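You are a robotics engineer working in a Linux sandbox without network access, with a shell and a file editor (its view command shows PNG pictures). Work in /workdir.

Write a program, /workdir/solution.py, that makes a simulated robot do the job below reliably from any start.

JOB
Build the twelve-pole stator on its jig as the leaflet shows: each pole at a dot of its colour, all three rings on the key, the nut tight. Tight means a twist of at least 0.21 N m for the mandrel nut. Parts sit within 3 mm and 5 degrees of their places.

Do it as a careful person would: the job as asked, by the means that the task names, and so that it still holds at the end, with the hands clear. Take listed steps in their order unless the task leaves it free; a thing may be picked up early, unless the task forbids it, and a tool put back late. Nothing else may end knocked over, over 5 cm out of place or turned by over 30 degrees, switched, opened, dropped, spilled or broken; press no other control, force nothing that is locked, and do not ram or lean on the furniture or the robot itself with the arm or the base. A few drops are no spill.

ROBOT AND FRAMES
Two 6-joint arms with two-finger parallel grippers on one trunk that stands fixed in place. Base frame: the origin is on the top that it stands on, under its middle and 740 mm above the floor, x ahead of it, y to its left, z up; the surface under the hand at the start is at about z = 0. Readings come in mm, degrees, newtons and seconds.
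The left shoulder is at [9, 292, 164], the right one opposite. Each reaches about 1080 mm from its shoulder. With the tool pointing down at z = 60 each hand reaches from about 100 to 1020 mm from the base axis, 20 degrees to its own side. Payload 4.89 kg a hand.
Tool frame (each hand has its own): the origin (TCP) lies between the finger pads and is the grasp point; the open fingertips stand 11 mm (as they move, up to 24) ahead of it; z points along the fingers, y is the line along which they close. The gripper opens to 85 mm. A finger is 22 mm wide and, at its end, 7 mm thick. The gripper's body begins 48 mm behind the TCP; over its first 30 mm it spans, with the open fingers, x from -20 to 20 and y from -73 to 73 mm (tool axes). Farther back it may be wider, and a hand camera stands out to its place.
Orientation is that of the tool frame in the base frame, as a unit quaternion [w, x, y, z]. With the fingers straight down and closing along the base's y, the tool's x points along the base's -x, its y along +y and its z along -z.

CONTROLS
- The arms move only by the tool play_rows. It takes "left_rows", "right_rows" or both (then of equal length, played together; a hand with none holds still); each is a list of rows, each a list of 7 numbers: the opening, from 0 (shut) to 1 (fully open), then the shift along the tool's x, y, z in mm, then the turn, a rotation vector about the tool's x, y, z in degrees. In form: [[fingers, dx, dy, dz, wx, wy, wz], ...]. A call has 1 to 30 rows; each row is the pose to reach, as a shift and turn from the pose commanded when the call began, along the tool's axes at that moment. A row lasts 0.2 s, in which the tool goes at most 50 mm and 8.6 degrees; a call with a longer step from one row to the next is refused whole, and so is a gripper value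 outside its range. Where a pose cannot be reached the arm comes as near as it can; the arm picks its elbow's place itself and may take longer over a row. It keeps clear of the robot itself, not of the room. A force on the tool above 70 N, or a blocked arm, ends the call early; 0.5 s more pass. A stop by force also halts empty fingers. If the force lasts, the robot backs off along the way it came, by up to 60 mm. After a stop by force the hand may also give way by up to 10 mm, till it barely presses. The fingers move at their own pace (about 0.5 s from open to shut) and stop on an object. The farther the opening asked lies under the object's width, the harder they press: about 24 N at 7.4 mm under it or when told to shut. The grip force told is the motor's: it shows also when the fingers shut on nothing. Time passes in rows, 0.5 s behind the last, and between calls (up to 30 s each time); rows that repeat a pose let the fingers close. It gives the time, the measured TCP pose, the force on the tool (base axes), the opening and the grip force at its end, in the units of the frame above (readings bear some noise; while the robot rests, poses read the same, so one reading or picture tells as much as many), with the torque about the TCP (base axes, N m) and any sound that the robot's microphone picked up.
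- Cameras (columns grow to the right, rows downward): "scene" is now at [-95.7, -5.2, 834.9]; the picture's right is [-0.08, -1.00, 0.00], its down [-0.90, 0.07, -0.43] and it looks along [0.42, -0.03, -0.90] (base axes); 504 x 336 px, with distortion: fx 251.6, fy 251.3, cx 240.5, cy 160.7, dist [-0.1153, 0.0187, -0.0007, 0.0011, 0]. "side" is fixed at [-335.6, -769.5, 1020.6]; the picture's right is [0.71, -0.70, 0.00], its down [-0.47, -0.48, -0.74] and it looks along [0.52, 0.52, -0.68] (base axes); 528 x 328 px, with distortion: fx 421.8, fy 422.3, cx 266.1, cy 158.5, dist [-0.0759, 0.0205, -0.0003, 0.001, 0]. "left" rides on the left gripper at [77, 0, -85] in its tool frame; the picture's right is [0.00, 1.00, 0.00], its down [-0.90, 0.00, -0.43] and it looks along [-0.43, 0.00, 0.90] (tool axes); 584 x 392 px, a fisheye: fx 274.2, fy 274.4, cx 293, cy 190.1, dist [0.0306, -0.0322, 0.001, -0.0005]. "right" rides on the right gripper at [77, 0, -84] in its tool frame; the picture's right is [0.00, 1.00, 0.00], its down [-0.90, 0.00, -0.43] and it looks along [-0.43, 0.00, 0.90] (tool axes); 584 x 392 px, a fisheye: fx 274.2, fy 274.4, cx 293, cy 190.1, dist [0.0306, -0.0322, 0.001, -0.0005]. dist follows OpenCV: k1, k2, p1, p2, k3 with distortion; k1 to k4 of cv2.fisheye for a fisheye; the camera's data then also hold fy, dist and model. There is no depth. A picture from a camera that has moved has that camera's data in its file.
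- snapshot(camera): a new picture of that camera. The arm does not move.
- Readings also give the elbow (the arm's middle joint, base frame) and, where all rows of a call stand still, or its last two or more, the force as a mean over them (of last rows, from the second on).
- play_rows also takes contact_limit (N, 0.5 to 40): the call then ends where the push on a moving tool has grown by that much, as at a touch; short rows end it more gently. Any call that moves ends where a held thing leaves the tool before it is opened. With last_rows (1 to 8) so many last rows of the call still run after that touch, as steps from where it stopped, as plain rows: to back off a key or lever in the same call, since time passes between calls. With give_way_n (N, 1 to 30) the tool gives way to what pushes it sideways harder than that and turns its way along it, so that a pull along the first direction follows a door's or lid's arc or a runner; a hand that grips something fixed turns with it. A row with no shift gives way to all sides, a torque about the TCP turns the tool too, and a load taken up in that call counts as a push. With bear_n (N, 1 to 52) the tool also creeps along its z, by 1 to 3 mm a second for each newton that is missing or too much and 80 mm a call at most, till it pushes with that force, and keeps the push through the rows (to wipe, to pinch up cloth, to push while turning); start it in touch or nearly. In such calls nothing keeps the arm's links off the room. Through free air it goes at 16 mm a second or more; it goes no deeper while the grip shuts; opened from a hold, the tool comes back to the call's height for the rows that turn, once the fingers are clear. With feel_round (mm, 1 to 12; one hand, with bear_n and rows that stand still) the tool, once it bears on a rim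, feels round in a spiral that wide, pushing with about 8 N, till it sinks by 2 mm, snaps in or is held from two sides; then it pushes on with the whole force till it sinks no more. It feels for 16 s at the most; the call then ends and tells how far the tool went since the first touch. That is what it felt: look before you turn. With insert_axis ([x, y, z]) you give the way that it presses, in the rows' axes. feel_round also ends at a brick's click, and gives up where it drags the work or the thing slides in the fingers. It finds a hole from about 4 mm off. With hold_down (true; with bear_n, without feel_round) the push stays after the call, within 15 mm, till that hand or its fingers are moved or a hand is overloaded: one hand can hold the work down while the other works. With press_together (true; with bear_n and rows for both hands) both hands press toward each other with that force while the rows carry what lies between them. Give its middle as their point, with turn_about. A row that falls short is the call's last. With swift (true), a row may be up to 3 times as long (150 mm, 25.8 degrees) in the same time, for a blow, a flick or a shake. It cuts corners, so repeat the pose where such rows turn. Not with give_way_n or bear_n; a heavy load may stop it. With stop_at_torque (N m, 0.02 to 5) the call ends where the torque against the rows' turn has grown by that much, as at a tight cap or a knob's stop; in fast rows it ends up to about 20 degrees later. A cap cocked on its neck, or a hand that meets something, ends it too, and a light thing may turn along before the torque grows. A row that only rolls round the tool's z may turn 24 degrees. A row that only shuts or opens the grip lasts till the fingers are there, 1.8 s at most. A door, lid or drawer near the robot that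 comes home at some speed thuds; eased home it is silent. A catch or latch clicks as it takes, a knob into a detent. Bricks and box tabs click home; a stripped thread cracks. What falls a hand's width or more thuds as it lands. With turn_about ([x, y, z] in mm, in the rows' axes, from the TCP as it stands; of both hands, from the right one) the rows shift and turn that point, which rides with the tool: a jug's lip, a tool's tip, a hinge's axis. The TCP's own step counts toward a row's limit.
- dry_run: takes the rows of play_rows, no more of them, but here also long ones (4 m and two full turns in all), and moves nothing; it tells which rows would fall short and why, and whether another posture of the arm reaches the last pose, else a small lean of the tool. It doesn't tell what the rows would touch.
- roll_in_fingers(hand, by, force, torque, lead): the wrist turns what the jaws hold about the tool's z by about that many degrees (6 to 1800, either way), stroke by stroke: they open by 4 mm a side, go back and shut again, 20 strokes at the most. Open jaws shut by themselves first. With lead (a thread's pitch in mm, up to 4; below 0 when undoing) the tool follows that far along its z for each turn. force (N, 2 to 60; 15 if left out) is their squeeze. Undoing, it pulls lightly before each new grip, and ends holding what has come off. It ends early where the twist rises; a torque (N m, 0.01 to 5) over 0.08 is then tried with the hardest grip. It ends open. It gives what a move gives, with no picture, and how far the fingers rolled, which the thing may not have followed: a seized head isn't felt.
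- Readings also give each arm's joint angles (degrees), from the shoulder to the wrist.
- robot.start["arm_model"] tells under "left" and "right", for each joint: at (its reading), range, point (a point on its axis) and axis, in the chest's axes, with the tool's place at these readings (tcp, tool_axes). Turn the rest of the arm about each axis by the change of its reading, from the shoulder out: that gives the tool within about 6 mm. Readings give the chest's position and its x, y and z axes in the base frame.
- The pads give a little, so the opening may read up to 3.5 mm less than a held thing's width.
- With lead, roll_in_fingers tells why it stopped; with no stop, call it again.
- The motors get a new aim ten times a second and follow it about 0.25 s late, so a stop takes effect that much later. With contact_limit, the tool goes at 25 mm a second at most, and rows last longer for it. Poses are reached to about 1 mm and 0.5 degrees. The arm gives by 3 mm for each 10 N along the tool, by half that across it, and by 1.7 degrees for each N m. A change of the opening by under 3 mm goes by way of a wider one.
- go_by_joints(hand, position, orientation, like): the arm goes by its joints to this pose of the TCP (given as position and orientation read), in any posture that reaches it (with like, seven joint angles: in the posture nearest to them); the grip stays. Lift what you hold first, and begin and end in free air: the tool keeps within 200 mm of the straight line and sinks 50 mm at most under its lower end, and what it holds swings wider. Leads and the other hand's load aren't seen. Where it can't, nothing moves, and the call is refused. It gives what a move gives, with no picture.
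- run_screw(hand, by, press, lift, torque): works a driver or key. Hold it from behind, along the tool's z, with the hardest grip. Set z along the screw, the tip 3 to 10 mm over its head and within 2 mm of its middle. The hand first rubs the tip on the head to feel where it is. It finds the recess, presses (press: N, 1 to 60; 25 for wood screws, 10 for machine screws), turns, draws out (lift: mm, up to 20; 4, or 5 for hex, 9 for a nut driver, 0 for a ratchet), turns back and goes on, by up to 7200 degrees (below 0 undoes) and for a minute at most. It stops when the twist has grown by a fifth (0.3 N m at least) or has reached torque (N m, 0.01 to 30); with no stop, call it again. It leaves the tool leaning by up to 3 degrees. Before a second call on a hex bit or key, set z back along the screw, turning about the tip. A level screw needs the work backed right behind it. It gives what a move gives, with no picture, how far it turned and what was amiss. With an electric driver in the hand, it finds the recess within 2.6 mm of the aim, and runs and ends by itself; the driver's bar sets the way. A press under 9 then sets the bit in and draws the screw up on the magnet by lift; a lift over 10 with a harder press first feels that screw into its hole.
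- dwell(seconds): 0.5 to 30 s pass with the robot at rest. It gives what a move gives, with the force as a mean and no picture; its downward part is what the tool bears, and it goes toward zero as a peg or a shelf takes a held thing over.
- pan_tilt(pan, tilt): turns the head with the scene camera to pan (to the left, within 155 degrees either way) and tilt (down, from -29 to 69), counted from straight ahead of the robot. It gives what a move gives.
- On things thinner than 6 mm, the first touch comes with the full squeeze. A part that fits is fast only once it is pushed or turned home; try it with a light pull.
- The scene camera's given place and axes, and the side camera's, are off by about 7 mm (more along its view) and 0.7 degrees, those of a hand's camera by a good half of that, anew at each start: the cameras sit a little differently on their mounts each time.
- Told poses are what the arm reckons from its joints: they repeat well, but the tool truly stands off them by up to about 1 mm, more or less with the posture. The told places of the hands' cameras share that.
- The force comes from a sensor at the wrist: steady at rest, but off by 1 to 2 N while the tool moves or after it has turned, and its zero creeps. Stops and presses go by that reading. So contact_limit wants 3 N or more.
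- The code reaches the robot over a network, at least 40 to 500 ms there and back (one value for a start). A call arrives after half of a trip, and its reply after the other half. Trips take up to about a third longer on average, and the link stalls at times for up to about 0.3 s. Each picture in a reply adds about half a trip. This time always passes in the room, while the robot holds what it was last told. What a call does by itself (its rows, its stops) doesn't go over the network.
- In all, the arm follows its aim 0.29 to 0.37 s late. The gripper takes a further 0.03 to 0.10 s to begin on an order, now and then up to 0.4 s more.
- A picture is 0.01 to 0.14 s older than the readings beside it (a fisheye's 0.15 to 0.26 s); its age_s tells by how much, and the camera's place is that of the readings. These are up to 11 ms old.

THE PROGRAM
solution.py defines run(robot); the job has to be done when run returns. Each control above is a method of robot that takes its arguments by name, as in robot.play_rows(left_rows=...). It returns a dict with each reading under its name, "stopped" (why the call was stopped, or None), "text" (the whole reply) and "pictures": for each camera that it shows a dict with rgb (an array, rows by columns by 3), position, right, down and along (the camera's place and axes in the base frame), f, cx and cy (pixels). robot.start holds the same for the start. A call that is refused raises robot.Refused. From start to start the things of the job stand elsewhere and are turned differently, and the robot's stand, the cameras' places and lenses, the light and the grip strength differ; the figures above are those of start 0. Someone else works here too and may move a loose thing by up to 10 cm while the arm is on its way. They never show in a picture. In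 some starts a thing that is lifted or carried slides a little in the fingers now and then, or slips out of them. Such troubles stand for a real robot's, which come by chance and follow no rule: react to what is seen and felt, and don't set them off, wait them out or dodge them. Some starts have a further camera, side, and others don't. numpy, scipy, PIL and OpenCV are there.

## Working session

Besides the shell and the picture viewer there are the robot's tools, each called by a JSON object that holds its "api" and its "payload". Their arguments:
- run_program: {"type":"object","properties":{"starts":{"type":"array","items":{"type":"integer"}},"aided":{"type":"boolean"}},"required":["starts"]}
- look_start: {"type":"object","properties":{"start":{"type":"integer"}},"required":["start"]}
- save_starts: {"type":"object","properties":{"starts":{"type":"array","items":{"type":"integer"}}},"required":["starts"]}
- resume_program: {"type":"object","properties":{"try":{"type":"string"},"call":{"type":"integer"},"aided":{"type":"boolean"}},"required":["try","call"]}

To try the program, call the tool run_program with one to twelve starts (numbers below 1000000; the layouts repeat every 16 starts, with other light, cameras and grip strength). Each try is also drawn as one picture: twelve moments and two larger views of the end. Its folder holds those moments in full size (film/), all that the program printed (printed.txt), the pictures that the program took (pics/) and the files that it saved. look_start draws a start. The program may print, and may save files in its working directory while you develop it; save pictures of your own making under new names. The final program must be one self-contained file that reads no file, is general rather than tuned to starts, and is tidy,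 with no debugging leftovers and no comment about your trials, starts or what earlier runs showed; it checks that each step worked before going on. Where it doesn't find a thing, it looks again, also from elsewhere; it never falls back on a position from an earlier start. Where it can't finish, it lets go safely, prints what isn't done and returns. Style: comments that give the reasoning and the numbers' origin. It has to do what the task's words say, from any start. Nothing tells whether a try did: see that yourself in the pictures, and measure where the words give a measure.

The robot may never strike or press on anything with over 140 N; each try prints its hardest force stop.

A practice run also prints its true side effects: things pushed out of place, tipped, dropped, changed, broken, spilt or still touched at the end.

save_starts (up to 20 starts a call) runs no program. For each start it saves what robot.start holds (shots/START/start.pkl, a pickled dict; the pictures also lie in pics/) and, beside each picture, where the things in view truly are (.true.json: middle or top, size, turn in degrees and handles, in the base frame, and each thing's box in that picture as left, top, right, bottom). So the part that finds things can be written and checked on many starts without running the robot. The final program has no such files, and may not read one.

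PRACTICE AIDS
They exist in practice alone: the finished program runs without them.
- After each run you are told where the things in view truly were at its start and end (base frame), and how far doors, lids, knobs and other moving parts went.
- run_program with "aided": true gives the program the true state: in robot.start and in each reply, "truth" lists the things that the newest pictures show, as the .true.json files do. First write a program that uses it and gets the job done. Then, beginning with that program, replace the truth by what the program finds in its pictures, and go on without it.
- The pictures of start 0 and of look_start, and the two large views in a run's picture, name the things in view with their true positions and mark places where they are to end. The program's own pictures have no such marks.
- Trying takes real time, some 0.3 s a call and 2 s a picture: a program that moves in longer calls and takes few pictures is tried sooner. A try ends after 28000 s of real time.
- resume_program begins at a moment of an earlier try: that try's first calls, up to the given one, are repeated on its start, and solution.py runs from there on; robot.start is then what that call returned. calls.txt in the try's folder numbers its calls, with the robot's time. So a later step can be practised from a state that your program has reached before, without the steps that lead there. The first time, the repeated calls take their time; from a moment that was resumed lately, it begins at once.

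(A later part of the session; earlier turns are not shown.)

```bash
cd /workdir/dev/src && cat f_arm.py g_cell.py h_grips.py
```

```text
# ---------------------------------------------------------------- keeping clear

class Setback(Exception):
    """A step did not go as planned."""


class Unreachable(Setback):
    """A move was not begun, since the arm can't make it."""


class Impasse(Exception):
    """The job can't go on."""


def block(low, high, pose=np.eye(4), rounding=0.0):
    """An obstacle: a box between two corners in the pose's frame, grown by a rounding."""
    low, high = np.array(low, float), np.array(high, float)
    return inverse(pose @ shift(*(low + high) / 2)), (high - low) / 2, rounding


def rod(start, end, radius):
    along = unit(np.subtract(end, start))
    across = unit(np.cross(along, [0.31, 0.57, 0.76]))
    return block((0, 0, 0), (0, 0, length(np.subtract(end, start))),
                 frame(across, np.cross(along, across), along, start), radius)


def gaps(balls, obstacles):
    """The gap of each obstacle to each ball (a row of x, y, z and radius)."""
    poses, halves, roundings = map(np.array, zip(*obstacles))
    beyond = np.abs(balls[:, :3] @ poses[:, :3, :3].swapaxes(1, 2) + poses[:, None, :3, 3]) - halves[:, None]
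    return np.linalg.norm(np.maximum(beyond, 0), axis=2) + np.minimum(beyond.max(2), 0) - roundings[:, None] - balls[:, 3]


def clearance(balls, obstacles):
    return gaps(balls, obstacles).min()


def drum(radius, low, high, pose):
    """An upright cylinder, as a star of boxes."""
    half = 0.27 * radius
    return [block((-radius, -half, low), (radius, half, high), pose @ turn(z=angle)) for angle in range(0, 180, 30)]


# The head's mast with its bracket and foot, as triangulated.
MAST = [rod((0, 0, 105), (-200, 0, 800), 18), block((-110, -25, 85), (74, 25, 108)),
        block((-20, -20, -50), (20, 20, 60), rounding=25), block((-240, -70, 770), (-60, 70, 920))]


def walls(jig):
    """The jig is bolted to the bench, 615 mm from the wall on the left and 500 mm from the one behind."""
    place = shift(*jig[:2, 3])
    return [block((-2000, 612, -100), (2000, 900, 2000), place), block((497, -2000, -100), (800, 2000, 2000), place)]


def leaflet_block(foot):
    half = LEAFLET_WIDTH / 2 + 10
    return block((0, -half, 0), (140, half, LEAFLET_HEIGHT), foot @ turn(y=LEAFLET_LEAN))


# ---------------------------------------------------------------- the arms

DOWN = turn(y=180)      # the fingers point down, the camera is on the robot's side
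FULL_OPENING = 85.0
ROW_SHIFT, ROW_TURN = 45.0, 8.0  # a little under a row's limits
TRAVEL_HEIGHT = 160.0   # of the TCP: a held pole clears the mandrel by 20 mm


def finger_points(opening):
    """Points all over the fingers and their links, in the tool frame."""
    boxes = gripper_boxes(opening)[:-1]
    shares = np.array(list(itertools.product(np.linspace(0, 1, 4), np.linspace(0, 1, 3), np.linspace(0, 1, 4))))
    return (boxes[:, :1] + shares * (boxes[:, 1:] - boxes[:, :1])).reshape(-1, 3)


def hand_balls(tool, opening):
    """Balls that stand for fingers, palm, wrist and camera."""
    rest = np.array([[0, 0, -90, 42], [0, 0, -120, 42], [0, 0, -160, 42], [0, 0, -200, 45], [0, 0, -255, 48],
                     [80, 0, -98, 26], [48, 0, -115, 24]])
    balls = np.vstack([at_height(finger_points(opening), 0), rest])
    return np.column_stack([carry(tool, balls[:, :3]), balls[:, 3]])


class Arm:
    """One arm: its geometry, its moves and its camera."""

    def __init__(self, robot, hand):
        self.robot, self.hand = robot, hand
        model = robot.start["arm_model"][hand]
        chest = frame(*robot.start["chest axes"], robot.start["chest position"])
        self.used = np.any(model["axis"], axis=1)  # of the seven joints told, six exist
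        self.rest_points = carry(chest, model["point"])[self.used]
        self.rest_axes = np.array([unit(axis) for axis in np.array(model["axis"])[self.used] @ chest[:3, :3].T])
        self.rest_joints = np.array(model["at"])[self.used]
        self.rest_tool = chest @ frame(*model["tool_axes"], model["tcp"])
        self.limits = np.array(model["range"])[self.used] + [4, -4]
        self.limits[2] = 15, 156  # short of straight, and of the forearm meeting the arm's foot
        self.base = self.rest_points[0]
        self.mount, self.jig, self.parked_at = NOMINAL_MOUNT, None, None
        self.read(robot.start)
        self.aim, self.asked_opening = self.pose, FULL_OPENING

    # Geometry

    def bearing(self, point):
        return np.degrees(np.arctan2(point[1] - self.base[1], point[0] - self.base[0]))

    def chain(self, joints):
        """The tool's pose, and each joint's point and axis."""
        moved, points, axes = np.eye(4), [], []
        for point, axis, angle in zip(self.rest_points, self.rest_axes, joints - self.rest_joints):
            points.append(carry(moved, point))
            axes.append(moved[:3, :3] @ axis)
            swing = turn(*axis * angle)
            swing[:3, 3] = point - swing[:3, :3] @ point
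            moved = moved @ swing
        return moved @ self.rest_tool, np.array(points), np.array(axes)

    def solve(self, pose, near=None):
        """Joint angles for a pose, with the elbow up or close to given ones; None if out of reach."""
        if near is None:
            wrist = carry(pose, [0, 0, -242]) - self.base
            # The wrist sits 134 mm to the inner side of the arm's plane.
            swing = np.arctan2(wrist[1], wrist[0]) * self.rest_axes[0, 2] - np.arcsin(min(1, 134 / length(wrist[:2])))
            joints = np.array([np.degrees(swing), 10.0, 110.0, 120.0, 90.0, 0.0])
            now = self.chain(joints)[0]
            twist = inverse(now) @ pose
            joints[5] = np.degrees(np.arctan2(twist[1, 0] - twist[0, 1], twist[0, 0] + twist[1, 1]))
            joints[5] *= np.sign(self.rest_axes[5] @ self.rest_tool[:3, 2])
        else:
            joints = np.array(near, float)
        for _ in range(20):
            now, points, axes = self.chain(joints)
            error = np.concatenate([pose[:3, 3] - now[:3, 3], rotation_vector(pose @ inverse(now))])
            if length(error) < 0.05:
                joints[5] = wrap(joints[5]) if near is None else joints[5]
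                return joints if (joints == joints.clip(*self.limits.T)).all() and 20 < joints[4] < 160 else None
            jacobian = np.vstack([np.radians(np.cross(axes, now[:3, 3] - points)).T, axes.T])
            step = np.linalg.solve(jacobian.T @ jacobian + 1e-3 * np.eye(6), jacobian.T @ error)
            joints += step * min(1.0, 30 / np.abs(step).max())
        return None

    def links(self, joints):
        """The tool's pose and the links as (start, end, radius), from the foot outward."""
        tool, (base, shoulder, elbow, wrist1, wrist2, wrist3), _ = self.chain(joints)
        inward = unit(shoulder - base)
        return tool, [(base * [1, 1, 0], base * [1, 1, 0.1], 76), (base * [1, 1, 0], base * [1, 1, 1.1], 62),
                      (base, shoulder + 20 * inward, 64), (shoulder, elbow + 131 * inward, 56),
                      (elbow, elbow + 150 * inward, 63), (elbow, wrist1, 46),
                      (wrist1 - 15 * inward, wrist2, 46), (wrist2 + 15 * unit(wrist2 - wrist3), wrist3, 46)]

    def body(self, joints):
        """The whole arm as obstacles for the other one."""
        tool, links = self.links(joints)
        return [rod(*link) for link in links] + [block((-45, -75, -300), (105, 75, 25), tool)]

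    def room(self, joints, opening, obstacles):
        """The least gap of the arm to the obstacles, to itself and, but for the hand, to the bench."""
        tool, links = self.links(joints)
        hand = hand_balls(tool, opening)
        rest = np.vstack([at_height(np.linspace(start, end, 2 + int(length(end - start) / 50)), radius)
                          for start, end, radius in links[2:]])
        low_things = 50.0
        return min(clearance(np.vstack([hand, rest]), obstacles), clearance(hand, [rod(*link) for link in links[:6]]),
                   (rest[:, 2] - rest[:, 3]).min() - low_things)

    def swing_through(self, postures):
        """Joint angles and poses, a row apart, along straight lines in joint space."""
        path = []
        for start, end in zip(postures, postures[1:]):
            probes = [self.chain(joints)[0] for joints in np.linspace(start, end, 7)]
            rows = 6 * np.max([np.divide(apart(a, b), (ROW_SHIFT, ROW_TURN)) for a, b in zip(probes, probes[1:])])
            path += [(joints, self.chain(joints)[0]) for joints in np.linspace(start, end, int(rows) + 2)[1:]]
        return path

    def route(self, start, goal, opening, obstacles):
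        """A free path between two postures, or None. It rises, crosses and comes down,
        by a wider way where the short one is blocked."""
        ends = [self.chain(joints)[0] for joints in (start, goal)]
        needed = min(12.0, *(self.room(joints, opening, obstacles) - 1 for joints in (start, goal)))
        lowest = min(TRAVEL_HEIGHT, *(pose[2, 3] for pose in ends)) - 8

        def above(joints, pose, height, inward):
            aside = inward * unit(np.array([300.0, 1.0]) - pose[:2, 3])
            rise = max(0.0, height - pose[2, 3])
            return [self.solve(shift(*aside * share ** 2, rise * share) @ pose, joints) for share in (0.3, 0.6, 1.0)]

        detours = [(TRAVEL_HEIGHT, 0), (TRAVEL_HEIGHT, 70), (280, 0), (280, 70), (TRAVEL_HEIGHT, 160), (380, 160)]
        rises, descents = ([above(joints, pose, *detour) for detour in detours] for joints, pose in zip((start, goal), ends))
        own_side = self.solve(shift(330, 0.3 * self.base[1], 280) @ DOWN)
        own_side[5] = (start[5] + goal[5]) / 2
        for first, last, stops in sorted(itertools.product(range(6), range(6), range(2)), key=sum):
            postures = [start, *rises[first], *[own_side] * stops, *descents[last][::-1], goal]
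            if any(joints is None for joints in postures):
                continue
            postures = [start] + [b for a, b in zip(postures, postures[1:]) if np.abs(a - b).max() > 0.05]
            path = self.swing_through(postures)
            if all(pose[2, 3] > lowest and self.room(joints, opening, obstacles) > needed for joints, pose in path):
                return [pose for _, pose in path] or ends[1:]
        return None

    # Moves

    def read(self, reply):
        w, x, y, z = reply[self.hand + "_orientation"]
        self.pose = shift(*reply[self.hand + "_position"])
        self.pose[:3, :3] = Rotation.from_quat([x, y, z, w]).as_matrix()
        self.joints = np.array(reply[self.hand + "_joint angles"])[self.used]
        self.opening = float(np.clip(reply[self.hand + "_width"], 0, FULL_OPENING))
        self.force = np.array(reply.get(self.hand + "_mean force", reply[self.hand + "_wrist_force"]))
        self.reply = reply

    def rows(self, poses):
        return {self.hand + "_rows": [[self.asked_opening / FULL_OPENING, *difference(self.aim, pose).tolist()]
                                      for pose in poses]}

    def follow(self, poses, **options):
        """Plays a row for each pose. Returns True if a touch that was asked for ended it.

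        Rows count from the pose last commanded, which the robot doesn't tell, so it is kept here.
        """
        for first in range(0, len(poses), 20):  # 20 rows turn by less than half a turn
            part = poses[first:first + 20]
            self.read(self.robot.play_rows(**self.rows(part), **options))
            self.parked_at = None
            stopped = self.reply["stopped"]
            if stopped and "as was asked" in stopped:
                # The command now lies on the line that was played, as far along as the tool got.
                line = difference(self.aim, part[-1])
                share = difference(self.aim, self.pose)[:3] @ line[:3] / max(line[:3] @ line[:3], 1e-6)
                self.aim = self.aim @ nudge(line * np.clip(share, 0, 1))
                return True
            if stopped or "out of reach" in self.reply["text"] or apart(self.pose, part[-1])[0] > 15:
                self.aim = self.pose
                raise Setback((stopped or f"the {self.hand} arm fell short").split(";")[0])
            self.aim = part[-1]
        return False

    def confirm(self, poses, by_any_way=False):
        """Asks the robot too, which keeps a wider berth of itself than the model here does."""
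        answer = self.robot.dry_run(**self.rows(poses))["text"]
        if "fall short" in answer and not (by_any_way and "another posture" in answer):
            log('  unreachable', poses[-1][:3,3], answer[answer.find('('):][:110])
            raise Unreachable(answer)

    def renew_aim(self):
        """The commanded pose drifts from the one kept here, by a little at each stop. A move by joints sets it anew."""
        x, y, z, w = Rotation.from_matrix(self.aim[:3, :3]).as_quat().tolist()
        try:
            self.read(self.robot.go_by_joints(hand=self.hand, position=self.aim[:3, 3].tolist(), orientation=[w, x, y, z],
                                              like=self.reply[self.hand + "_joint angles"]))
        except self.robot.Refused as refusal:
            raise Unreachable(str(refusal)) from None

    def move(self, pose, pace=ROW_SHIFT, rest=0, **options):
        """Goes straight to a pose at pace mm a row, and stays for some rows."""
        line = difference(self.aim, pose)
        count = int(max(length(line[:3]) / pace, length(line[3:]) / ROW_TURN)) + 1
        return self.follow([self.aim @ nudge(line * (i + 1) / count) for i in range(count)] + [pose] * rest, **options)

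    def set_opening(self, opening, rest=3):
        self.asked_opening = float(np.clip(opening, 0, FULL_OPENING))
        self.follow([self.aim] * rest)

    def roll(self, by, lead, torque):
        """Turns a nut between the fingers, and leaves them open. Returns whether the torque was reached."""
        self.read(self.robot.roll_in_fingers(hand=self.hand, by=by, lead=lead, torque=torque))
        self.aim, self.asked_opening = self.pose, self.opening
        log('  roll', self.pose[:3,3], self.reply['text'][self.reply['text'].find('fingers rolled'):].replace(chr(10),'|'))
        return "rose to the torque asked for" in self.reply["text"]

    def look(self, obstacles=()):
        picture = self.robot.snapshot(camera=self.hand)["pictures"][self.hand]
        # The picture tells the tool's turn with one digit more than the readings do.
        tool = frame(picture["right"], picture["down"], picture["along"], picture["position"]) @ inverse(NOMINAL_MOUNT)
        tool[:3, 3] = self.pose[:3, 3]
        fingers = [block(*box, tool) for box in gripper_boxes(self.opening)[:-1]]
        return View(picture, tool @ self.mount, self.hand, tool, [*fingers, *obstacles])


def looking_at(point, distance, yaw, lean, above_middle=0.0):
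    """The tool pose whose camera has the point at that distance, so many degrees above the
    picture's middle. The camera looks straight down at a lean of 25.5 degrees."""
    pose = turn(z=yaw) @ DOWN @ turn(y=lean)
    return shift(*point - carry(pose @ NOMINAL_MOUNT @ turn(x=above_middle), [0, 0, distance])) @ pose


# ---------------------------------------------------------------- the two arms together

# An idle arm stands upright, with its hand 690 mm up and so above the other arm. Only
# its shoulder is then in the way, and that is swung to one of these angles.
PARKING_SWINGS = (10.0, 35.0, 60.0, 75.0, -12.0)


def parked(swing):
    return np.array([swing, 0.0, 32.0, 32.0, 90.0, 0.0])


class Cell:
    """Moves one arm at a time, with the other one out of its way."""

    def __init__(self, robot):
        self.robot = robot
        self.arms = [Arm(robot, "left"), Arm(robot, "right")]
        self.leaflet = find_leaflet(self.fixed_view(robot.start["pictures"]["scene"]))
        self.fixtures = MAST + [leaflet_block(self.leaflet)]
        self.jig = None

    @staticmethod
    def fixed_view(picture):
        return View(picture, frame(picture["right"], picture["down"], picture["along"], picture["position"]))

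    def other(self, arm):
        return self.arms[arm is self.arms[0]]

    def obstacles(self, arm, swing=None):
        other = self.other(arm)
        return self.fixtures + other.body(other.joints if swing is None else parked(swing))

    def reach(self, arm, poses, opening):
        """How an arm can take some poses in a row: the room that it has there (up to
        20 mm), its first posture and the other arm's swing. None if it can't."""
        postures = []
        for pose in poses:
            postures.append(arm.solve(pose, postures[-1] if postures else None))
            if postures[-1] is None:
                return None
        best = None
        for swing in sorted(PARKING_SWINGS, key=lambda swing: swing != self.other(arm).parked_at):
            obstacles = self.obstacles(arm, swing)
            room = min(20.0, *(arm.room(joints, opening, obstacles) for joints in postures))
            if room > (best[0] + 0.5 if best else 2.0):
                best = room, postures[0], swing
            if room >= min(20.0, *(arm.room(joints, opening, self.fixtures) for joints in postures)):
                break
        return best

    def travel(self, arm, joints, pose=None, then=()):
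        path = arm.route(arm.joints, joints, max(arm.opening, arm.asked_opening), self.obstacles(arm))
        if path is None:
            raise Unreachable(f"no free way for the {arm.hand} arm")
        path += [path[-1] if pose is None else pose] * 2  # at rest, so that a picture taken next is not one from the way
        for first in range(0, len(path), 20):
            arm.confirm(path[first:first + 20] + list(then if first + 20 >= len(path) else ()))
            arm.follow(path[first:first + 20])

    def park(self, arm, swing):
        if arm.parked_at != swing:
            self.travel(arm, parked(swing))
            arm.parked_at = swing

    def go(self, arm, pose, then=()):
        """Brings an arm to a pose, such that the poses which follow can be taken too."""
        way = self.reach(arm, [pose, *then], arm.asked_opening or arm.opening)
        if way is None:
            raise Unreachable(f"the {arm.hand} arm can't reach {np.round(pose[:3, 3])}")
        _, joints, swing = way
        if self.other(arm).parked_at != swing:
            try:
                self.park(self.other(arm), swing)
            except Unreachable:
                self.park(arm, PARKING_SWINGS[0])
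                self.park(self.other(arm), swing)
        if then:
            arm.confirm([min(then, key=lambda pose: pose[2, 3])], by_any_way=True)
        self.travel(arm, joints, pose, then)
        if then or apart(arm.aim, arm.pose)[0] > 3:
            arm.renew_aim()

    def view_from(self, arm, poses):
        """A picture from the first of the poses that the arm gets to with room to spare."""
        for pose in poses:
            if self.jig is not None and clearance(hand_balls(pose, arm.asked_opening), drum(30, 0, 95, self.jig)) < 10:
                continue  # too near the finished stack's top
            way = self.reach(arm, [pose], arm.asked_opening)
            if way and way[0] >= 15:
                try:
                    self.go(arm, pose)
                    return arm.look(self.obstacles(arm))
                except Unreachable:
                    continue
        return None

    def calibrate(self, arm):
        """Finds the jig and this hand's camera mount. Returns the views taken."""
        arm.asked_opening = FULL_OPENING
        for y in (0, 150, -150, 0):
            overview = self.view_from(arm, [looking_at(np.array([300, y, 0]), 380, 0, 15)])
            jig = overview and find_jig(overview)
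            if jig is None:
                continue
            if self.jig is None:
                self.fixtures += walls(jig)
            self.jig = jig
            # Views from all round tell the mount's shift from the jig's; different leans tell its height.
            middle, views = carry(jig, [0, 0, PLATE_TOP]), [overview]
            for yaw, distance, lean, above in ((90, 230, 0, 5), (10, 210, 20, 8), (-50, 280, -18, 0),
                                               (-100, 215, 0, 18), (-180, 235, 0, 0)):
                yaw *= np.sign(arm.base[1])
                view = self.view_from(arm, [looking_at(middle, distance, yaw * share, lean, above) for share in (1, 0.8)])
                views += [view] if view else []
            mount, jig, misfit = calibrate(views, jig)
            if misfit < 0.5:
                self.jig = face_the_key(views, jig)
                arm.mount, arm.jig = mount, self.jig
                return views
        raise Setback("the jig was not found")


# ---------------------------------------------------------------- grips

def all_round(step, x=0.0, start=0):
    return [shift(x) @ turn(z=angle) for angle in range(start, 360, step)]


# Where the pads can press on a part. A hold has frames in which the pads close along y
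# and touch along z; then the width, the lowest and highest z of the contact, and the z
# that the pads must stay above. Only a part's first hold leaves room for building it in.
HOLDS = {
    "hub": [(all_round(30), 58.0, 5, 20, 1)],                                        # on the teeth
    "flange": [(all_round(15), 33.8, 9, 16.7, 7), (all_round(15), 56.8, 0, 3.5, -9)],  # on the boss, on the rim
    "star ring": [(all_round(15), 54.0, 1.8, 8.4, 1.5)],                             # above the tabs
    "terminal ring": [(all_round(15), 57.0, 1.5, 8, 1)],
    "nut": [(all_round(15), 29.6, 12, 22.5, 4)],                                     # on the head
    **dict.fromkeys(POLE_COLOURS, [
        (all_round(180, start=90), 20.6, 32.4, 41.4, 29),                            # on the flanges, above the steel
        (all_round(180, -1.2, 90), 30.0, 9, 27, 2),                                  # on dovetail and shoe
        (all_round(180, 9.5), 25.0, 7.5, 27.5, 2),                                   # on the shoe's edges
        (all_round(180, 8.0), 22.6, 30, 41, 29),                                     # on the outer flange's edges
        ([shift(z=20.7) @ turn(x=angle) for angle in (90, -90)], 41.4, -7, 7, -30)])}  # on top and bottom
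STEEPEST = 61.0  # the hand's lean from upright at which its body nears the bench


def slant(tool):
    return 180.0 - tilt(tool)


class Grip:
    """A way to hold a part. pose is the tool's in the part's frame."""

    def __init__(self, part, pose, rank, width, opening):
        self.pose, self.width, self.opening = pose, width, opening
        # A pole must go deep into its slot before it is let go, and the nut is turned about the tool's axis.
        steepest = 16 if part.shape is POLE or part.name == "flange" else 1 if part.name == "nut" else 31
        self.fit_to_build = rank == 0 and slant(pose) < steepest and abs(carry(inverse(pose), [0, 0, part.shape.height])[0]) < 6
        # The attitude in which the part can be set down: as upright as the hand's lean
        # allows, but as it lay if a finger would come under it.
        lean = unit(np.cross([0, 0, 1], pose[:3, 2]) + 1e-6 * pose[:3, 1]) * max(0.0, slant(pose) - STEEPEST)
        self.resting = turn(*lean) if abs(pose[2, 1]) < 0.5 else attitude_of(part.pose)


class Clutter:
    """Where views show sharp edges round a part: low things without a model, such as a tray's rim."""
    HEIGHT, REACH = 13.0, 90

    def __init__(self, part, views):
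        self.corner = part.middle[:2] - self.REACH
        grid = level_grid(self.corner, self.corner + 2 * self.REACH, 1.0, 9.0)
        edges = np.full(grid.shape[:2], np.inf, np.float32)
        for view in views:
            shade = np.log(view.sample(grid)[0].mean(-1).clip(0) + 15)
            sharp = np.abs(cv2.GaussianBlur(shade, (0, 0), 1) - cv2.GaussianBlur(shade, (0, 0), 2))
            outline = np.zeros(grid.shape[:2], np.uint8)
            eye, corners = view.camera[:3, 3], carry(part.pose, part.shape.corners)
            cast = eye + (corners - eye) * (9.0 - eye[2]) / (corners[:, 2:] - eye[2])
            cv2.fillConvexPoly(outline, cv2.convexHull((cast[:, :2] - self.corner)[:, ::-1].astype(np.int32)), 1)
            clear = ~grow(outline | ~view.shows(grid), 3)
            edges = np.where(clear, np.minimum(edges, ndimage.maximum_filter(sharp * clear, 7)), edges)
        self.edges = np.clip(np.where(np.isfinite(edges), edges, 0) / 0.03 - 0.5, 0, 1)

    def under(self, points):
        low = points[points[:, 2] < self.HEIGHT]
        return ndimage.map_coordinates(self.edges, (low[:, :2] - self.corner).T, order=0).max(initial=0.0)


def pad_placings(part):
    """Tool poses on each hold, from all sides and as deep as the bench allows,
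    with the hold's rank and width and the length of the contact."""
    bench = carry(part.pose, part.shape.corners)[:, 2].min() + 1.0
    for rank, (frames, width, low, high, lowest) in enumerate(HOLDS[part.name]):
        line, tip = np.linspace([0, 0, low], [0, 0, high], 21), fingertip(width)
        corners = np.array(list(itertools.product((-11, 11), (-width / 2 - 9, width / 2 + 9), [tip])))
        for hold, lean in itertools.product(frames, range(-180, 180, 15)):
            attitude = DOWN @ turn(y=lean)
            steepness = np.cos(np.radians(slant(part.pose @ hold @ attitude)))
            for aside in (0, -7, 7) if steepness > np.cos(np.radians(STEEPEST)) else ():
                pose = shift(*line.mean(0)) @ attitude @ shift(aside, 0, max((high - low) / 2, 3.0) - tip)
                too_deep = [0.0, (bench - carry(part.pose @ hold @ pose, corners)[:, 2].min()) / steepness]
                if abs(lean) < 80:
                    too_deep.append((lowest - carry(pose, corners)[:, 2].min()) / np.cos(np.radians(lean)))
                pose = pose @ shift(z=-max(too_deep))
                on_pad = carry(inverse(pose), line)
                contact = (high - low) * np.mean((np.abs(on_pad[:, 0]) < 11) & (on_pad[:, 2] < tip + 0.1))
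                # From the side, pads that must stay above a pole's steel would reach onto it.
                if contact > 3.0 and (abs(lean) < 80 or lowest < 20):
                    yield hold @ pose, rank, width, contact - abs(aside) / 7


def grips(part, obstacles, clutter=None):
    """The grips on a part that leave the hand clear of the obstacles, best first."""
    near = [obstacle for obstacle in obstacles if clearance(at_height(part.middle[None], 0), [obstacle]) < 200]
    near.append(block((-2000, -2000, -100), (2000, 2000, -8)))  # only keeps the hand's body off the bench
    found = []
    for pose, rank, width, contact in pad_placings(part):
        tool = part.pose @ pose
        for spare in (11.0, 6.0):
            balls = hand_balls(tool, width + spare)
            gap = clearance(balls, near)
            if gap > 4:
                break
        grip = Grip(part, pose, rank, width, width + spare)
        cost = ((slant(tool) / 40) ** 2 + (slant(grip.resting @ pose) / 40) ** 2 + slant(pose) / 60
                + tilt(grip.resting) / 6 + 12 / contact + 6 / np.clip(gap, 0.1, 8) + 6 / spare
                + 4 * (not grip.fit_to_build) + (3 * clutter.under(balls) if clutter else 0))
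        found += [(cost, grip)] if gap > 1.5 else []
    return [grip for _, grip in sorted(found, key=lambda entry: entry[0])]
```

```bash
cd /workdir/dev/src && cat i_bench.py
```

```text
# ---------------------------------------------------------------- the loose parts

HOVER = 42.0      # the open fingers wait this far back from their grip, above any part
TOUCH = 6.0       # N; well above the force sensor's error
CREEP = 1.5       # mm a row: the arm's lag then adds some 8 N to a touch


class Bench:
    """Knows where the loose parts are, picks them up and sets them down."""

    def __init__(self, cell):
        self.cell, self.parts, self.built, self.views = cell, [], [], []
        self.held = None        # arm, part and grip
        self.lost_at = None     # where the part in work was last, if it isn't known where it is now
        self.dropped = set()    # names of parts that may lie anyhow
        self.mishaps = []       # places where a step failed
        self.failed_grips = []  # tool poses at which a finger met something

    def blocks(self, but=None):
        """The jig and the parts as obstacles."""
        jig = self.cell.jig
        return (drum(PLATE_RADIUS, 0, PLATE_TOP, jig) + drum(22.6, 0, 18, jig) + drum(12, 0, KEY_TOP, jig)
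                + drum(5, 0, STUD_TOP, jig)
                + [box for part in self.parts + self.built if part is not but for box in part.blocks()])

    def may_hold_a_part(self, point):
        """Whether a point lies on the open bench. The next job's kit begins 440 mm to the right of the jig."""
        feet = [rod(arm.base * [1, 1, 0], arm.base, 70) for arm in self.cell.arms]
        taken = self.cell.fixtures + feet + drum(PLATE_RADIUS - 3, 0, 30, self.cell.jig)
        return clearance(np.array([[*point[:2], 15, 0]]), taken) > 3 and point[1] > self.cell.jig[1, 3] - 470

    def doubts(self, part):
        return sum(length(place - part.middle) < 15 for place in self.mishaps)

    def lose(self, part):
        """Strikes a part off the list; it will be looked for anew."""
        self.parts = [other for other in self.parts if other is not part]
        self.lost_at = part.middle
        self.mishaps.append(part.middle)

    # Looking

    def overview(self, arm, point, turned_by=0):
        """A view of some 400 mm of the bench round a point."""
        arm.asked_opening = FULL_OPENING
        outward = arm.bearing(point) + turned_by
        return self.cell.view_from(arm, [looking_at(point * [1, 1, 0], distance, outward + yaw, lean, 12)
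                                         for distance in (330, 400) for lean in (10, 0, -10) for yaw in (0, 40, -40)])

    def survey(self, arm, turned_by=0):
        """Each arm looks at the far bench on its own side, and at the near bench round the other arm."""
        side = np.sign(arm.base[1])
        for x, y in ((430, 60), (420, 320), (250, 200), (90, -120), (150, -330)):
            view = self.overview(arm, np.array([x, y * side, 0.0]), turned_by)
            self.views += [view] if view else []

    def note(self, found):
        self.parts = found + [old for old in self.parts if all(length(old.middle - new.middle) > 20 for new in found)]

    def take_stock(self, views, low=(-100, -520), high=(660, 540)):
        self.note(find_parts(views, low, high, self.may_hold_a_part))

    def arms_for(self, point):
        """The arm that reaches a point more easily comes first; neither reaches near its own foot."""
        return sorted(self.cell.arms, key=lambda arm: abs(length((point - arm.base)[:2]) - 500))

    def comb(self, name, views, centre, reach, top):
        """Looks for one part in any attitude and on top of anything, up to a height."""
        solids = [box for part in self.parts + self.built for box in part.blocks()]
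        solids += drum(PLATE_RADIUS, 0, PLATE_TOP, self.cell.jig) + self.cell.fixtures
        solids = [box for box in solids if clearance(np.array([[*centre[:2], 10, 0]]), [box]) < 1.5 * reach]
        middles = layers(centre, reach, 1.6, np.arange(6, top, 4))
        for row in middles:
            row[gaps(at_height(row, 0), solids).min(0) < 3] = middles[-1, -1]
        for view in views:  # its built twins would draw the search to themselves
            view.screens = [*view.screens, *(box for part in self.built if part.name == name for box in part.blocks())]
        fits = [part for part in fit_anyhow(name, middles, views, 10)
                if part.convincing and clearance(at_height(part.middle[None], 0), solids) > 2]
        self.note(sorted(fits, key=lambda part: -part.merit)[:1])

    def search_round(self, name, point):
        """Looks for a lost part as far round a point as it may have been moved or have rolled."""
        def is_missing():
            known = [part for part in self.parts if not self.doubts(part)] + self.built
            return sum(part.name == name for part in known) < len(STEPS[name])

        arm, jig = self.arms_for(point)[0], self.cell.jig[:3, 3]
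        views = list(filter(None, (self.overview(arm, point, angle) for angle in (35, -35))))
        if views:
            self.take_stock(views, point[:2] - 140, point[:2] + 140)
        if is_missing() and length((point - jig)[:2]) < PLATE_RADIUS + 100:
            poses = (looking_at(jig + [0, 0, 30], 240, arm.bearing(jig) + yaw, -2, 10) for yaw in (-90, 0, 90))
            round_jig = list(filter(None, (self.cell.view_from(arm, [pose]) for pose in poses)))
            if round_jig:
                self.comb(name, round_jig, jig, PLATE_RADIUS + 12, STUD_TOP + 16)
        if is_missing() and views and name in self.dropped and name not in POLE_COLOURS:
            self.comb(name, views, point, 140, 32)

    def find(self, name):
        """A part of that name; the whole bench is searched again if none is known."""
        if self.lost_at is not None:
            self.search_round(name, self.lost_at)
            self.lost_at = None
        for turned_by in (45, -45, None):
            parts = [part for part in self.parts if part.name == name]
            if parts:  # one that lies on the jig is in the way of the others
                return max(parts, key=lambda part: part.merit - self.doubts(part) + 3 * (not self.may_hold_a_part(part.middle)))
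            if turned_by is not None:
                self.views = []
                for arm in self.cell.arms:
                    self.survey(arm, turned_by)
                self.take_stock(self.views)
        raise Impasse(f"the {name} part is nowhere in sight")

    def close_view(self, arm, part, views):
        """A close view from another side than those so far. The part is kept out of the hand's shadow."""
        arm.asked_opening, point = FULL_OPENING, part.middle
        screens = self.cell.obstacles(arm) + self.blocks(but=part)

        def is_useful(pose):
            eye = carry(pose, NOMINAL_MOUNT[:3, 3])
            sight = np.column_stack([np.linspace(point, eye, 12), np.linspace(22, 0, 12)])[3:]
            return (clearance(sight, screens) > 0
                    and all(unit(eye - point) @ unit(view.camera[:3, 3] - point) < 0.94 for view in views))  # 20 degrees

        poses = (looking_at(point, distance, arm.bearing(point) + yaw, lean, 10) for distance in (160, 210, 280)
                 for lean in (-6, -20) for yaw in (45, -45, 0, 90, -90, 135, -135))
        return self.cell.view_from(arm, filter(is_useful, poses))

    def inspect(self, arm, part):
        """Locates a part closely with one hand's camera. Returns the views."""
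        views = []
        for _ in range(4):
            view = self.close_view(arm, part, views)
            if view is None:
                break
            views.append(view)
            if len(views) < 2:
                continue
            found = locate(part.name, part.middle, 12, views, part.shape is POLE or part.name in self.dropped)
            if not found.convincing or not all(found.shows_in(view) for view in views):
                self.lose(part)
                raise Setback("it is not where it was")
            found = found.refitted(views)
            if part.name in (*POLE_COLOURS, "nut") or tilt(found.pose) > 45 or find_keyway(found, views):
                part.pose = found.pose
                return views
        raise Unreachable("it can't be seen well enough")

    # Handling

    def plans(self, part, arms, seats, clutter=None):
        """Arms and grips with which a part can be picked up, and then built in or else set down."""
        def failures(grip):
            steps = [apart(part.pose @ grip.pose @ turn(z=flip), tool) for tool in self.failed_grips for flip in (0, 180)]
            return sum(distance < 5 and angle < 10 for distance, angle in steps)

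        for grip in sorted(grips(part, self.cell.fixtures + self.blocks(but=part), clutter), key=failures):
            tool = part.pose @ grip.pose
            for arm in arms:
                if self.cell.reach(arm, [tool @ shift(z=-back) for back in (HOVER, HOVER / 2, 0)], grip.opening):
                    goals = [arm.jig @ seat @ grip.pose for seat in seats]
                    if not grip.fit_to_build or any(self.cell.reach(arm, [shift(z=75) @ goal, goal], grip.width) for goal in goals):
                        yield arm, grip

    def pick_up(self, part, seats):
        first = next(self.plans(part, self.arms_for(part.middle), seats), None)
        arm = first[0] if first else self.arms_for(part.middle)[0]
        for arm in (arm, self.cell.other(arm)):
            try:
                views = self.inspect(arm, part)
            except Unreachable:
                continue
            for _, grip in itertools.islice(self.plans(part, [arm], seats, Clutter(part, views)), 200):
                tool = part.pose @ grip.pose
                arm.asked_opening = grip.opening
                try:
                    self.cell.go(arm, tool @ shift(z=-HOVER), [tool @ shift(z=-HOVER / 2), tool])
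                except Unreachable:
                    continue
                return self.grasp(arm, part, grip, views)
        self.mishaps.append(part.middle)
        raise Setback("no grip on it is in reach")

    def grasp(self, arm, part, grip, views):
        view = arm.look(self.cell.obstacles(arm))
        found = part.refitted(views + [view])
        self.lose(part)  # until it is felt between the fingers
        if not found.shows_in(view) or length(found.middle - part.middle) > 2.5:
            raise Setback("it has moved")
        part.pose = found.pose
        tool = part.pose @ grip.pose
        if (arm.move(tool @ shift(z=-HOVER / 2), pace=5, contact_limit=TOUCH)
                or arm.move(tool, pace=2.5, rest=2, contact_limit=TOUCH)):
            self.failed_grips.append(tool)
            arm.move(tool @ shift(z=-HOVER), pace=10)
            raise Setback("a finger met something")
        arm.set_opening(0)
        if abs(arm.opening - grip.width) > 3.0:
            arm.set_opening(grip.opening)
            arm.move(tool @ shift(z=-HOVER), pace=10)
            raise Setback("the fingers missed it")
        # The pads centre and square the part between them; along them it stays where it was.
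        missed = difference(tool, arm.pose)
        grip.pose, grip.width = grip.pose @ shift(missed[0], 0, missed[2]), arm.opening
        self.held, self.lost_at = (arm, part, grip), None
        self.mishaps.pop()
        arm.move(shift(z=8) @ arm.aim, pace=4)
        arm.move(arm.aim @ shift(z=8 - HOVER), pace=15)

    def feel_held(self):
        arm, _, grip = self.held
        if abs(arm.opening - grip.width) > 4.0:
            raise Setback("it has slipped from the fingers")

    def see_held(self, view):
        """Corrects the grip if the part has slid down between the pads. If it has turned, it must be taken anew."""
        self.feel_held()
        _, part, grip = self.held
        expected = view.tool @ inverse(grip.pose)
        slid = max((Part(part.name, shift(z=-slide) @ expected, [view], (0.15, 0.15, 10, 0.3, 0.3, 1), stages=(1.5, 1.0))
                    for slide in (0, 4, 8, 12)), key=lambda fitted: fitted.score * fitted.edges)
        slide = expected[2, 3] - slid.pose[2, 3]
        if slide > 2.0:  # one view tells it to 1.5 mm
            grip.pose = shift(z=slide) @ grip.pose
        freed = Part(part.name, slid.pose, [view], (3, 3, 0.1, 10, 10, 10))
        distance, angle = apart(slid.pose, freed.pose)
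        log('  held', round(slide,1), difference(slid.pose, freed.pose).round(1), np.array([freed.score, freed.edges, freed.colour]))
        if distance > 2.5 or angle > 5 or freed.edges < 0.35:
            raise Setback("it has turned in the fingers")

    def free_spots(self, near):
        """Plain places on the bench with room all round, nearest first."""
        spots = level_grid((140, -380), (480, 380), 20, 0).reshape(-1, 3)
        feet = [rod(arm.base * [1, 1, 0], arm.base, 120) for arm in self.cell.arms]  # with the berth that the robot keeps
        obstacles = self.cell.fixtures + feet + self.blocks()
        for point in sorted(spots, key=lambda point: length(point - near)):
            if clearance(np.array([[*point[:2], 10, 0]]), obstacles) > 55:
                area = point + level_grid((-36, -36), (36, 36), 1.5, 0)
                for view in best_views(self.views, point, 1):
                    shade = cv2.GaussianBlur(np.log(view.sample(area)[0].mean(-1).clip(0) + 15), (0, 0), 1)
                    if view.shows(area).all() and np.abs(shade - cv2.GaussianBlur(shade, (0, 0), 2)).max() < 0.04:
                        yield point

    def release(self, spare):
        arm, part, grip = self.held
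        part.pose = arm.pose @ inverse(grip.pose)
        self.held, self.lost_at = None, part.middle
        arm.set_opening(grip.width + spare)

    def set_down(self):
        """Stands the held part on a free spot, as upright as the grip allows."""
        arm, part, grip = self.held
        obstacles = self.blocks() + [block((-2000, -2000, -100), (2000, 2000, -10))]
        for point in itertools.islice(self.free_spots(arm.pose[:3, 3]), 0, 60, 2):
            for yaw in range(0, 360, 30):
                attitude = turn(z=heading(arm.pose) - heading(grip.resting @ grip.pose) + yaw) @ grip.resting
                pose = shift(*point[:2], resting_height(part.shape, attitude)) @ attitude @ shift(*-part.shape.middle)
                tool = pose @ grip.pose
                way = [shift(z=60) @ tool, tool, shift(z=5) @ tool @ shift(z=-HOVER)]
                reach = self.cell.reach(arm, way, grip.opening)
                if not reach or reach[0] < 15 or clearance(hand_balls(tool, grip.opening), obstacles) < 8:
                    continue
                try:
                    self.cell.go(arm, way[0], way[1:])
                except Unreachable:
                    continue
                self.feel_held()
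                if arm.move(shift(z=20) @ tool, pace=5, contact_limit=TOUCH):  # something has been put there
                    arm.move(way[0])
                    break
                arm.move(shift(z=-3) @ tool, pace=CREEP, contact_limit=3)
                self.release(11)
                self.note([part])
                self.lost_at = None
                arm.move(shift(z=5) @ arm.aim @ shift(z=-HOVER), pace=12)
                return
        raise Impasse("there is no place to set a part down")

    def free_hand(self):
        """Sets down what a hand holds, or notes where it was lost."""
        if not self.held:
            return
        arm, part, grip = self.held
        arm.set_opening(0)
        if abs(arm.opening - grip.width) > 4.0 or tilt(grip.resting) > 20:
            self.dropped.add(part.name)
        if arm.opening < 1.0:
            self.held, self.lost_at = None, arm.pose[:3, 3]
        else:
            grip.width = arm.opening
            self.set_down()
```

```bash
cd /workdir/dev/src && cat j_job.py ../rec.py
```

```text
# ---------------------------------------------------------------- building the stator

ATTEMPTS = 12     # for one part; taking it anew counts as one
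NUT_TORQUE = 0.35  # N m; the job asks for 0.21, and the sensor is off by a few hundredths
NUT_PITCH = 1.25  # the stud is M8


class Job:
    def __init__(self, robot):
        self.robot = robot
        self.cell = Cell(robot)
        self.bench = Bench(self.cell)
        self.to_do = {name: list(seats) for name, seats in STEPS.items()}

    def build(self):
        for arm in self.cell.arms:
            self.bench.views += self.cell.calibrate(arm)
            self.bench.survey(arm)
        self.bench.take_stock(self.bench.views)
        for name, seats in self.to_do.items():
            while seats:
                self.install(name, seats)

    def install(self, name, seats):
        """Builds one part in, and strikes its seat off the list."""
        for _ in range(ATTEMPTS):
            try:
                self.bench.free_hand()
                part = self.bench.find(name)
                arm, number = self.bench.arms_for(part.middle)[0], self.seat_of(part, seats)
                if number is None:
                    self.bench.pick_up(part, seats)
                    arm, _, grip = self.bench.held
                    if not grip.fit_to_build:
                        continue
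                    number = self.put_in(seats)
                part.pose = arm.jig @ seats[number]
                self.bench.lose(part)  # until it is felt and seen in its seat
                self.press(arm, part)
                self.check_by_sight(arm, part)
            except (Setback, self.robot.Refused) as setback:
                print(f"{name}: {setback}")
                continue
            self.bench.built.append(part)
            self.bench.lost_at = None
            del seats[number]
            return
        raise Impasse(f"the {name} part could not be built in")

    def seat_of(self, part, seats):
        """The number of the seat that a part has dropped into, if any."""
        for number, seat in enumerate(seats):
            offset = difference(self.cell.jig @ seat, part.pose)
            angle, height = (length(offset[3:]), 15) if part.shape is POLE else (tilt(part.pose), 3)
            if length(offset[:2]) < 4 and abs(offset[2]) < height and angle < 12 and self.bench.doubts(part) < 3:
                return None if part.name == "nut" else number
        return None

    def put_in(self, seats):
        """Brings the held part into one of its seats and lets go. Returns the seat's number."""
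        arm, part, _ = self.bench.held
        number, seat = self.bring_over(seats)
        height = arm.aim[2, 3]
        try:
            if part.shape is POLE:
                self.slide_in_pole(seat)
            elif part.name == "nut":
                self.screw_on_nut(seat)
            else:
                self.slide_on_ring(seat)
        finally:
            arm.move(shift(z=height - arm.aim[2, 3]) @ arm.aim, pace=10)
        return number

    def bring_over(self, seats):
        """Carries the held part over one of its seats. Returns which, and its pose as seen from there."""
        arm, part, grip = self.bench.held
        underside = 14 + (52 if part.shape is POLE else STUD_TOP)  # clear of the poles or the stud, even if it has slid
        goals = [arm.jig @ seat @ grip.pose for seat in seats]
        for number in np.argsort([apart(arm.pose, goal)[1] for goal in goals]):
            try:
                self.cell.go(arm, shift(z=underside - seats[number][2, 3]) @ goals[number], [goals[number]])
            except Unreachable:
                continue
            view = arm.look()
            self.bench.see_held(view)
            return number, jig_seen_in(view, arm.jig) @ seats[number]
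        raise Setback("its seat is out of reach")

    def lower(self, pose, pace=CREEP):
        """Moves the held part to a pose, or till it touches. Returns how far above the pose it ends."""
        arm, _, grip = self.bench.held
        touched = arm.move(pose @ grip.pose, pace=pace, rest=2, contact_limit=TOUCH)
        self.bench.feel_held()
        log('  lower', touched, pose[2,3].round(1), difference(pose, arm.pose @ inverse(grip.pose)), arm.force, arm.opening)
        return (arm.pose @ inverse(grip.pose))[2, 3] - pose[2, 3]

    def neighbours(self, seat):
        return [part for part in self.bench.built if part.shape is POLE and 10 < apart(part.pose, seat)[0] < 30]

    def slide_in_pole(self, seat):
        arm, _, grip = self.bench.held
        # The pole is let go a little above the plate, where the knuckles still clear the stud. The inner
        # pad is wider than the gap between two neighbours, so beside one it has to stay above its top.
        pads = carry(grip.pose, finger_points(grip.width))[:, 2].min()
        release = max(2.5, POLE.height - pads + 1.5 if self.neighbours(seat) else 0)
        # Held outward, the pole's inner flange passes the hub's edge. The dovetail enters 20 mm
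        # above the seat, where the slot's mouth catches it from about a millimetre to the side.
        for outward, aside in ((0.7, 0), (0.7, 1.2), (0.7, -1.2), (1.7, 0), (-0.3, 0), (1.2, 2.4), (1.2, -2.4)):
            if (self.lower(seat @ shift(outward, aside, 32), pace=4) < 2
                    and self.lower(seat @ shift(outward, aside, 14)) < 2
                    and self.lower(seat @ shift(outward / 2, aside / 2, release)) < 4):
                self.bench.release(4.0)
                return
            arm.move(shift(z=14) @ arm.aim, pace=5)
        raise Setback("it doesn't go into its slot")

    def slide_on_ring(self, seat):
        arm, part, _ = self.bench.held
        over_key = KEY_TOP - seat[2, 3]
        for angle in (0, 7, -7, 14, -14):  # the key's pointed end catches a keyway from some 8 degrees off
            if (self.lower(seat @ turn(z=angle) @ shift(z=over_key + 4), pace=4) < 2
                    and self.lower(seat @ turn(z=angle) @ shift(z=over_key - 5)) < 2):
                break
            arm.move(shift(z=6) @ arm.aim, pace=5)
        else:
            raise Setback("it doesn't go over the key")
        self.lower(seat @ turn(z=angle) @ shift(z=min(5, over_key - 5)), pace=3)
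        proud = self.lower(seat @ turn(z=angle) @ shift(z=-2)) - 2
        if proud > 3:
            raise Setback(f"it jams {proud:.1f} mm above its seat")
        self.bench.release(4.0 if part.name == "flange" else 9.0)  # the flange's boss lies between the poles

    def screw_on_nut(self, seat):
        arm, _, _ = self.bench.held
        self.lower(seat @ shift(z=14), pace=3)
        if not 3 < self.lower(seat, pace=1) < 13:  # the stud stands 9.5 mm above the terminal ring
            raise Setback("it didn't meet the stud")
        self.bench.held, self.bench.lost_at = None, seat[:3, 3]  # rolling ends with open fingers
        for _ in range(5):  # it takes some six turns
            if arm.roll(900, NUT_PITCH, NUT_TORQUE):
                return
        raise Setback("it doesn't get tight")

    def go_above(self, arm, tool, height):
        """Brings the fingers over a pose, whichever way round is nearer. Returns the pose chosen."""
        for pose in sorted((tool, tool @ turn(z=180)), key=lambda pose: apart(arm.pose, pose)[1]):
            try:
                self.cell.go(arm, shift(z=height) @ pose, [pose])
                return pose
            except Unreachable:
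                continue
        raise Unreachable("the seat is out of reach")

    def press(self, arm, part):
        """Pushes a part home with both fingertips, and checks that it then stands as high as it should."""
        # The tips land on a pole's two flanges, or beside the mandrel, clear of the key and the terminal posts.
        arm.asked_opening = 12.0 if part.name in (*POLE_COLOURS, "nut") else 27.0
        across = turn(z=90) if part.shape is POLE else np.eye(4)
        give = 0.9  # of the fingers, under this push
        on_top = part.pose @ across @ shift(z=part.shape.height + fingertip(arm.asked_opening) - give) @ DOWN
        on_top = self.go_above(arm, on_top, 18)
        arm.move(shift(z=-3) @ on_top, pace=2, rest=2, contact_limit=12)
        proud = arm.pose[2, 3] - on_top[2, 3]
        log('  press', round(proud, 1), arm.force)
        arm.move(shift(z=18) @ on_top, pace=10)
        if abs(proud) > 1.8:
            raise Setback(f"it stands {proud:.1f} mm off its height")

    def view_from_above(self, arm, part, turned_by=0):
        arm.asked_opening, top = FULL_OPENING, carry(part.pose, [0, 0, part.shape.height])
        yaws = (heading(arm.pose) + 180 + turned_by, arm.bearing(top) + turned_by, arm.bearing(top))
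        view = self.cell.view_from(arm, [looking_at(top, 165, yaw, 15.5, 10) for yaw in yaws])
        if view is None:
            raise Unreachable("the seat can't be seen")
        return view

    def check_by_sight(self, arm, part):
        """Makes sure that the part shows in its seat, and that a pole and its neighbours stand square."""
        def as_seen(part):
            found = Part(part.name, part.pose, [view], (3, 3, 0.3, 0.2, 0.2, 10))
            log('  sight', part.name[:4], difference(part.pose, found.pose)[[0,1,5]].round(1), np.array([found.score, found.edges, found.colour]), tr(part.pose), view.n)
            return found

        for turned_by in (0, 60, -60):
            view = self.view_from_above(arm, part, turned_by)
            found = as_seen(part)
            if found.convincing and apart(found.pose, part.pose)[0] < 3.5:
                break
        else:
            raise Setback("it doesn't show in its seat")
        # A dovetail's play lets a pole twist by up to 6 degrees, more than the job allows.
        for _ in range(5 if part.shape is POLE else 0):
            poles = [(pole.pose, as_seen(pole).pose) for pole in [part] + self.neighbours(part.pose)]
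            seat, pose = max(poles, key=lambda poses: apart(*poses)[1])
            if apart(seat, pose)[1] < 2.7:
                break
            self.square(arm, pose, seat)
            view = self.view_from_above(arm, part)

    def square(self, arm, pose, seat):
        """Takes a twisted pole by the top of its outer flange and turns it about its dovetail."""
        arm.asked_opening = 9.0
        pinch = shift(9.4, 0, 37.5 + fingertip(2)) @ turn(z=90) @ DOWN  # a millimetre above the bobbin's bridge
        tool = self.go_above(arm, pose @ pinch, 12)
        if not arm.move(tool, pace=CREEP, rest=2, contact_limit=TOUCH):
            pivot = shift(*carry(pose, [-13, 0, 0]))
            arm.set_opening(0)
            log('  pinch', arm.opening, arm.force, tr(seat))
            arm.move(pivot @ turn(z=wrap(heading(seat) - heading(pose))) @ inverse(pivot) @ tool, pace=1, rest=2)
            log('  turned', arm.opening, arm.force, tr(seat))
            arm.set_opening(9.0)
        arm.move(shift(z=12) @ arm.aim, pace=6)

    def withdraw(self):
        """Leaves nothing in the hands, and the hands clear of the work."""
        for _ in range(3):
            try:
                self.bench.free_hand()
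                for arm in sorted(self.cell.arms, key=lambda arm: arm.pose[2, 3]):
                    self.cell.park(arm, PARKING_SWINGS[0])
                return
            except (Setback, Impasse, self.robot.Refused):
                if self.bench.held:  # it is set down on whatever is under it
                    arm = self.bench.held[0]
                    arm.move(shift(z=-arm.aim[2, 3]) @ arm.aim, pace=3, contact_limit=3)
                    self.bench.release(11)


def run(robot):
    job = Job(robot)
    try:
        job.build()
    except (Setback, Impasse, robot.Refused) as reason:
        print(f"Stopped: {reason}.")
    job.withdraw()
    left = [f"{len(seats)} x {name}" + " pole" * (name in POLE_COLOURS) for name, seats in job.to_do.items() if seats]
    print("Not built in: " + ", ".join(left) if left else "The stator is built and its nut is tight.")

# ---- dev only
import pickle as _pk, time as _time
np.set_printoptions(precision=2,suppress=True,linewidth=170)
_T=[None]; _N=[0]; TAG=['']
def _save(v,robot_truth=None):
    d=dict(v.__dict__); d['rgb']=v.raw; del d['raw']; d['truth']=robot_truth
    _pk.dump(d,open(f'v{_N[0]:03d}_{TAG[0]}.pkl','wb')); _N[0]+=1
_vi=View.__init__
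def _vi2(self,picture,*a,**k): _vi(self,picture,*a,**k); self.raw=np.asarray(picture['rgb'],np.uint8)
View.__init__=_vi2
_look=Arm.look
def _look2(self,*a):
    v=_look(self,*a); v.hand=self.hand; v.n=_N[0]; _save(v,_T[0]); return v
Arm.look=_look2
_LOG=open('log.txt','w')
def log(*a): print(*a,file=_LOG,flush=True)

def _wrap(cls,name,after=None):
    f=getattr(cls,name)
    def g(self,*a,**k):
        old=TAG[0]; TAG[0]={'calibrate':'cal'}.get(name,name)
        try: r=f(self,*a,**k)
        finally: TAG[0]=old
        if after: after(self,r,*a)
        return r
    setattr(cls,name,g)
_CALLS=[0]
def _truth(arm,p):
    T=_T[0]
    if not T: return ''
    t=min(T,key=lambda t:length(t['centre']-p.middle)); return f"true {t['name']} {t['centre']} y{t['yaw']} t{t['tilt']}"
_wrap(Cell,'calibrate',lambda s,r,arm:(_pk.dump((arm.mount,arm.jig),open(f'mount_{arm.hand}.pkl','wb')),log(arm.hand,difference(NOMINAL_MOUNT,arm.mount),arm.jig[:3,3],round(heading(arm.jig),2))))
_wrap(Bench,'survey'); _wrap(Bench,'search_round'); _wrap(Job,'bring_over')
_wrap(Job,'check_by_sight')
_wrap(Bench,'take_stock',lambda s,r,*a:log('stock',len(s.parts),'; '.join(f'{p.name[:4]} {p.middle[0]:.0f},{p.middle[1]:.0f} t{tilt(p.pose):.0f} m{p.merit:.1f}' for p in s.parts)))
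_wrap(Bench,'inspect',lambda s,r,arm,p:log(f'INSPECT v{_N[0]} c{_CALLS[0]} cpu{_time.process_time():.0f}',arm.hand,p.name,p.middle,round(heading(p.pose)),round(tilt(p.pose)),_truth(arm,p)))
_wrap(Bench,'grasp',lambda s,r,arm,p,g,v:log(f'  grasp c{_CALLS[0]}',g.pose[:3,3],'slant',round(slant(g.pose)),round(slant(arm.pose)),g.width,g.opening,g.fit_to_build))
_wrap(Bench,'set_down',lambda s,r:log(f'  set down c{_CALLS[0]}',s.parts[-1].middle))
_print=print
def log(*a): _print(*a,file=_LOG,flush=True)
def print(*a): log(f'PRINT v{_N[0]} c{_CALLS[0]}',*a); _print(*[str(x)[:130] for x in a])
class _Count:
    def __init__(s,r): s._r=r
    def __getattr__(s,n):
        f=getattr(s._r,n)
        if n in('start','Refused'): return f
        def g(*a,**k):
            _CALLS[0]+=1; r=f(*a,**k); t=r.get('text',''); _T[0]=r.get('truth') or _T[0]
            if 'heard' in t: log('   HEARD',_CALLS[0],t[t.index('heard'):][:60].split(chr(10))[0])
            return r
        return g
_run=run
def run(robot): _run(_Count(robot)); log('END cpu',round(_time.process_time()))

def _held(s,r,view):
    if not _T[0] or not s.held: return
    arm,p,g=s.held; e=view.tool@inverse(g.pose); h={'terminal ring':18,'star ring':10,'flange':18}.get(p.name,p.shape.height)
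    m=carry(e,[-1.18*(p.shape is POLE),0,h/2]); t=min(_T[0],key=lambda t:length(t['centre']-m))
    log('  trueheld v%d'%view.n,view.tool[:3,:3].T@(t['centre']-m),'yaw',round(wrap(t['yaw']+90*(p.shape is not POLE)-heading(e))),'tilt',t['tilt'],round(arm.opening,1))
_wrap(Bench,'see_held',_held)

def tr(seat):
    if not _T[0]: return ''
    m=carry(seat,[-1.18,0,20.7]); t=min(_T[0],key=lambda t:length(t['centre']-m))
    return f"T {(seat[:3,:3].T@(t['centre']-m)).round(1)} yaw {round(wrap(t['yaw']-heading(seat)))} t{t['tilt']}"
_wrap(Bench,'comb',lambda s,r,name,*a:log(f'comb v{_N[0]}',name,[(p.middle.round(),round(tilt(p.pose)),round(p.merit,2)) for p in s.parts if p.name==name],[(t['centre'],t['tilt']) for t in _T[0] or [] if name in t['name']]))
```

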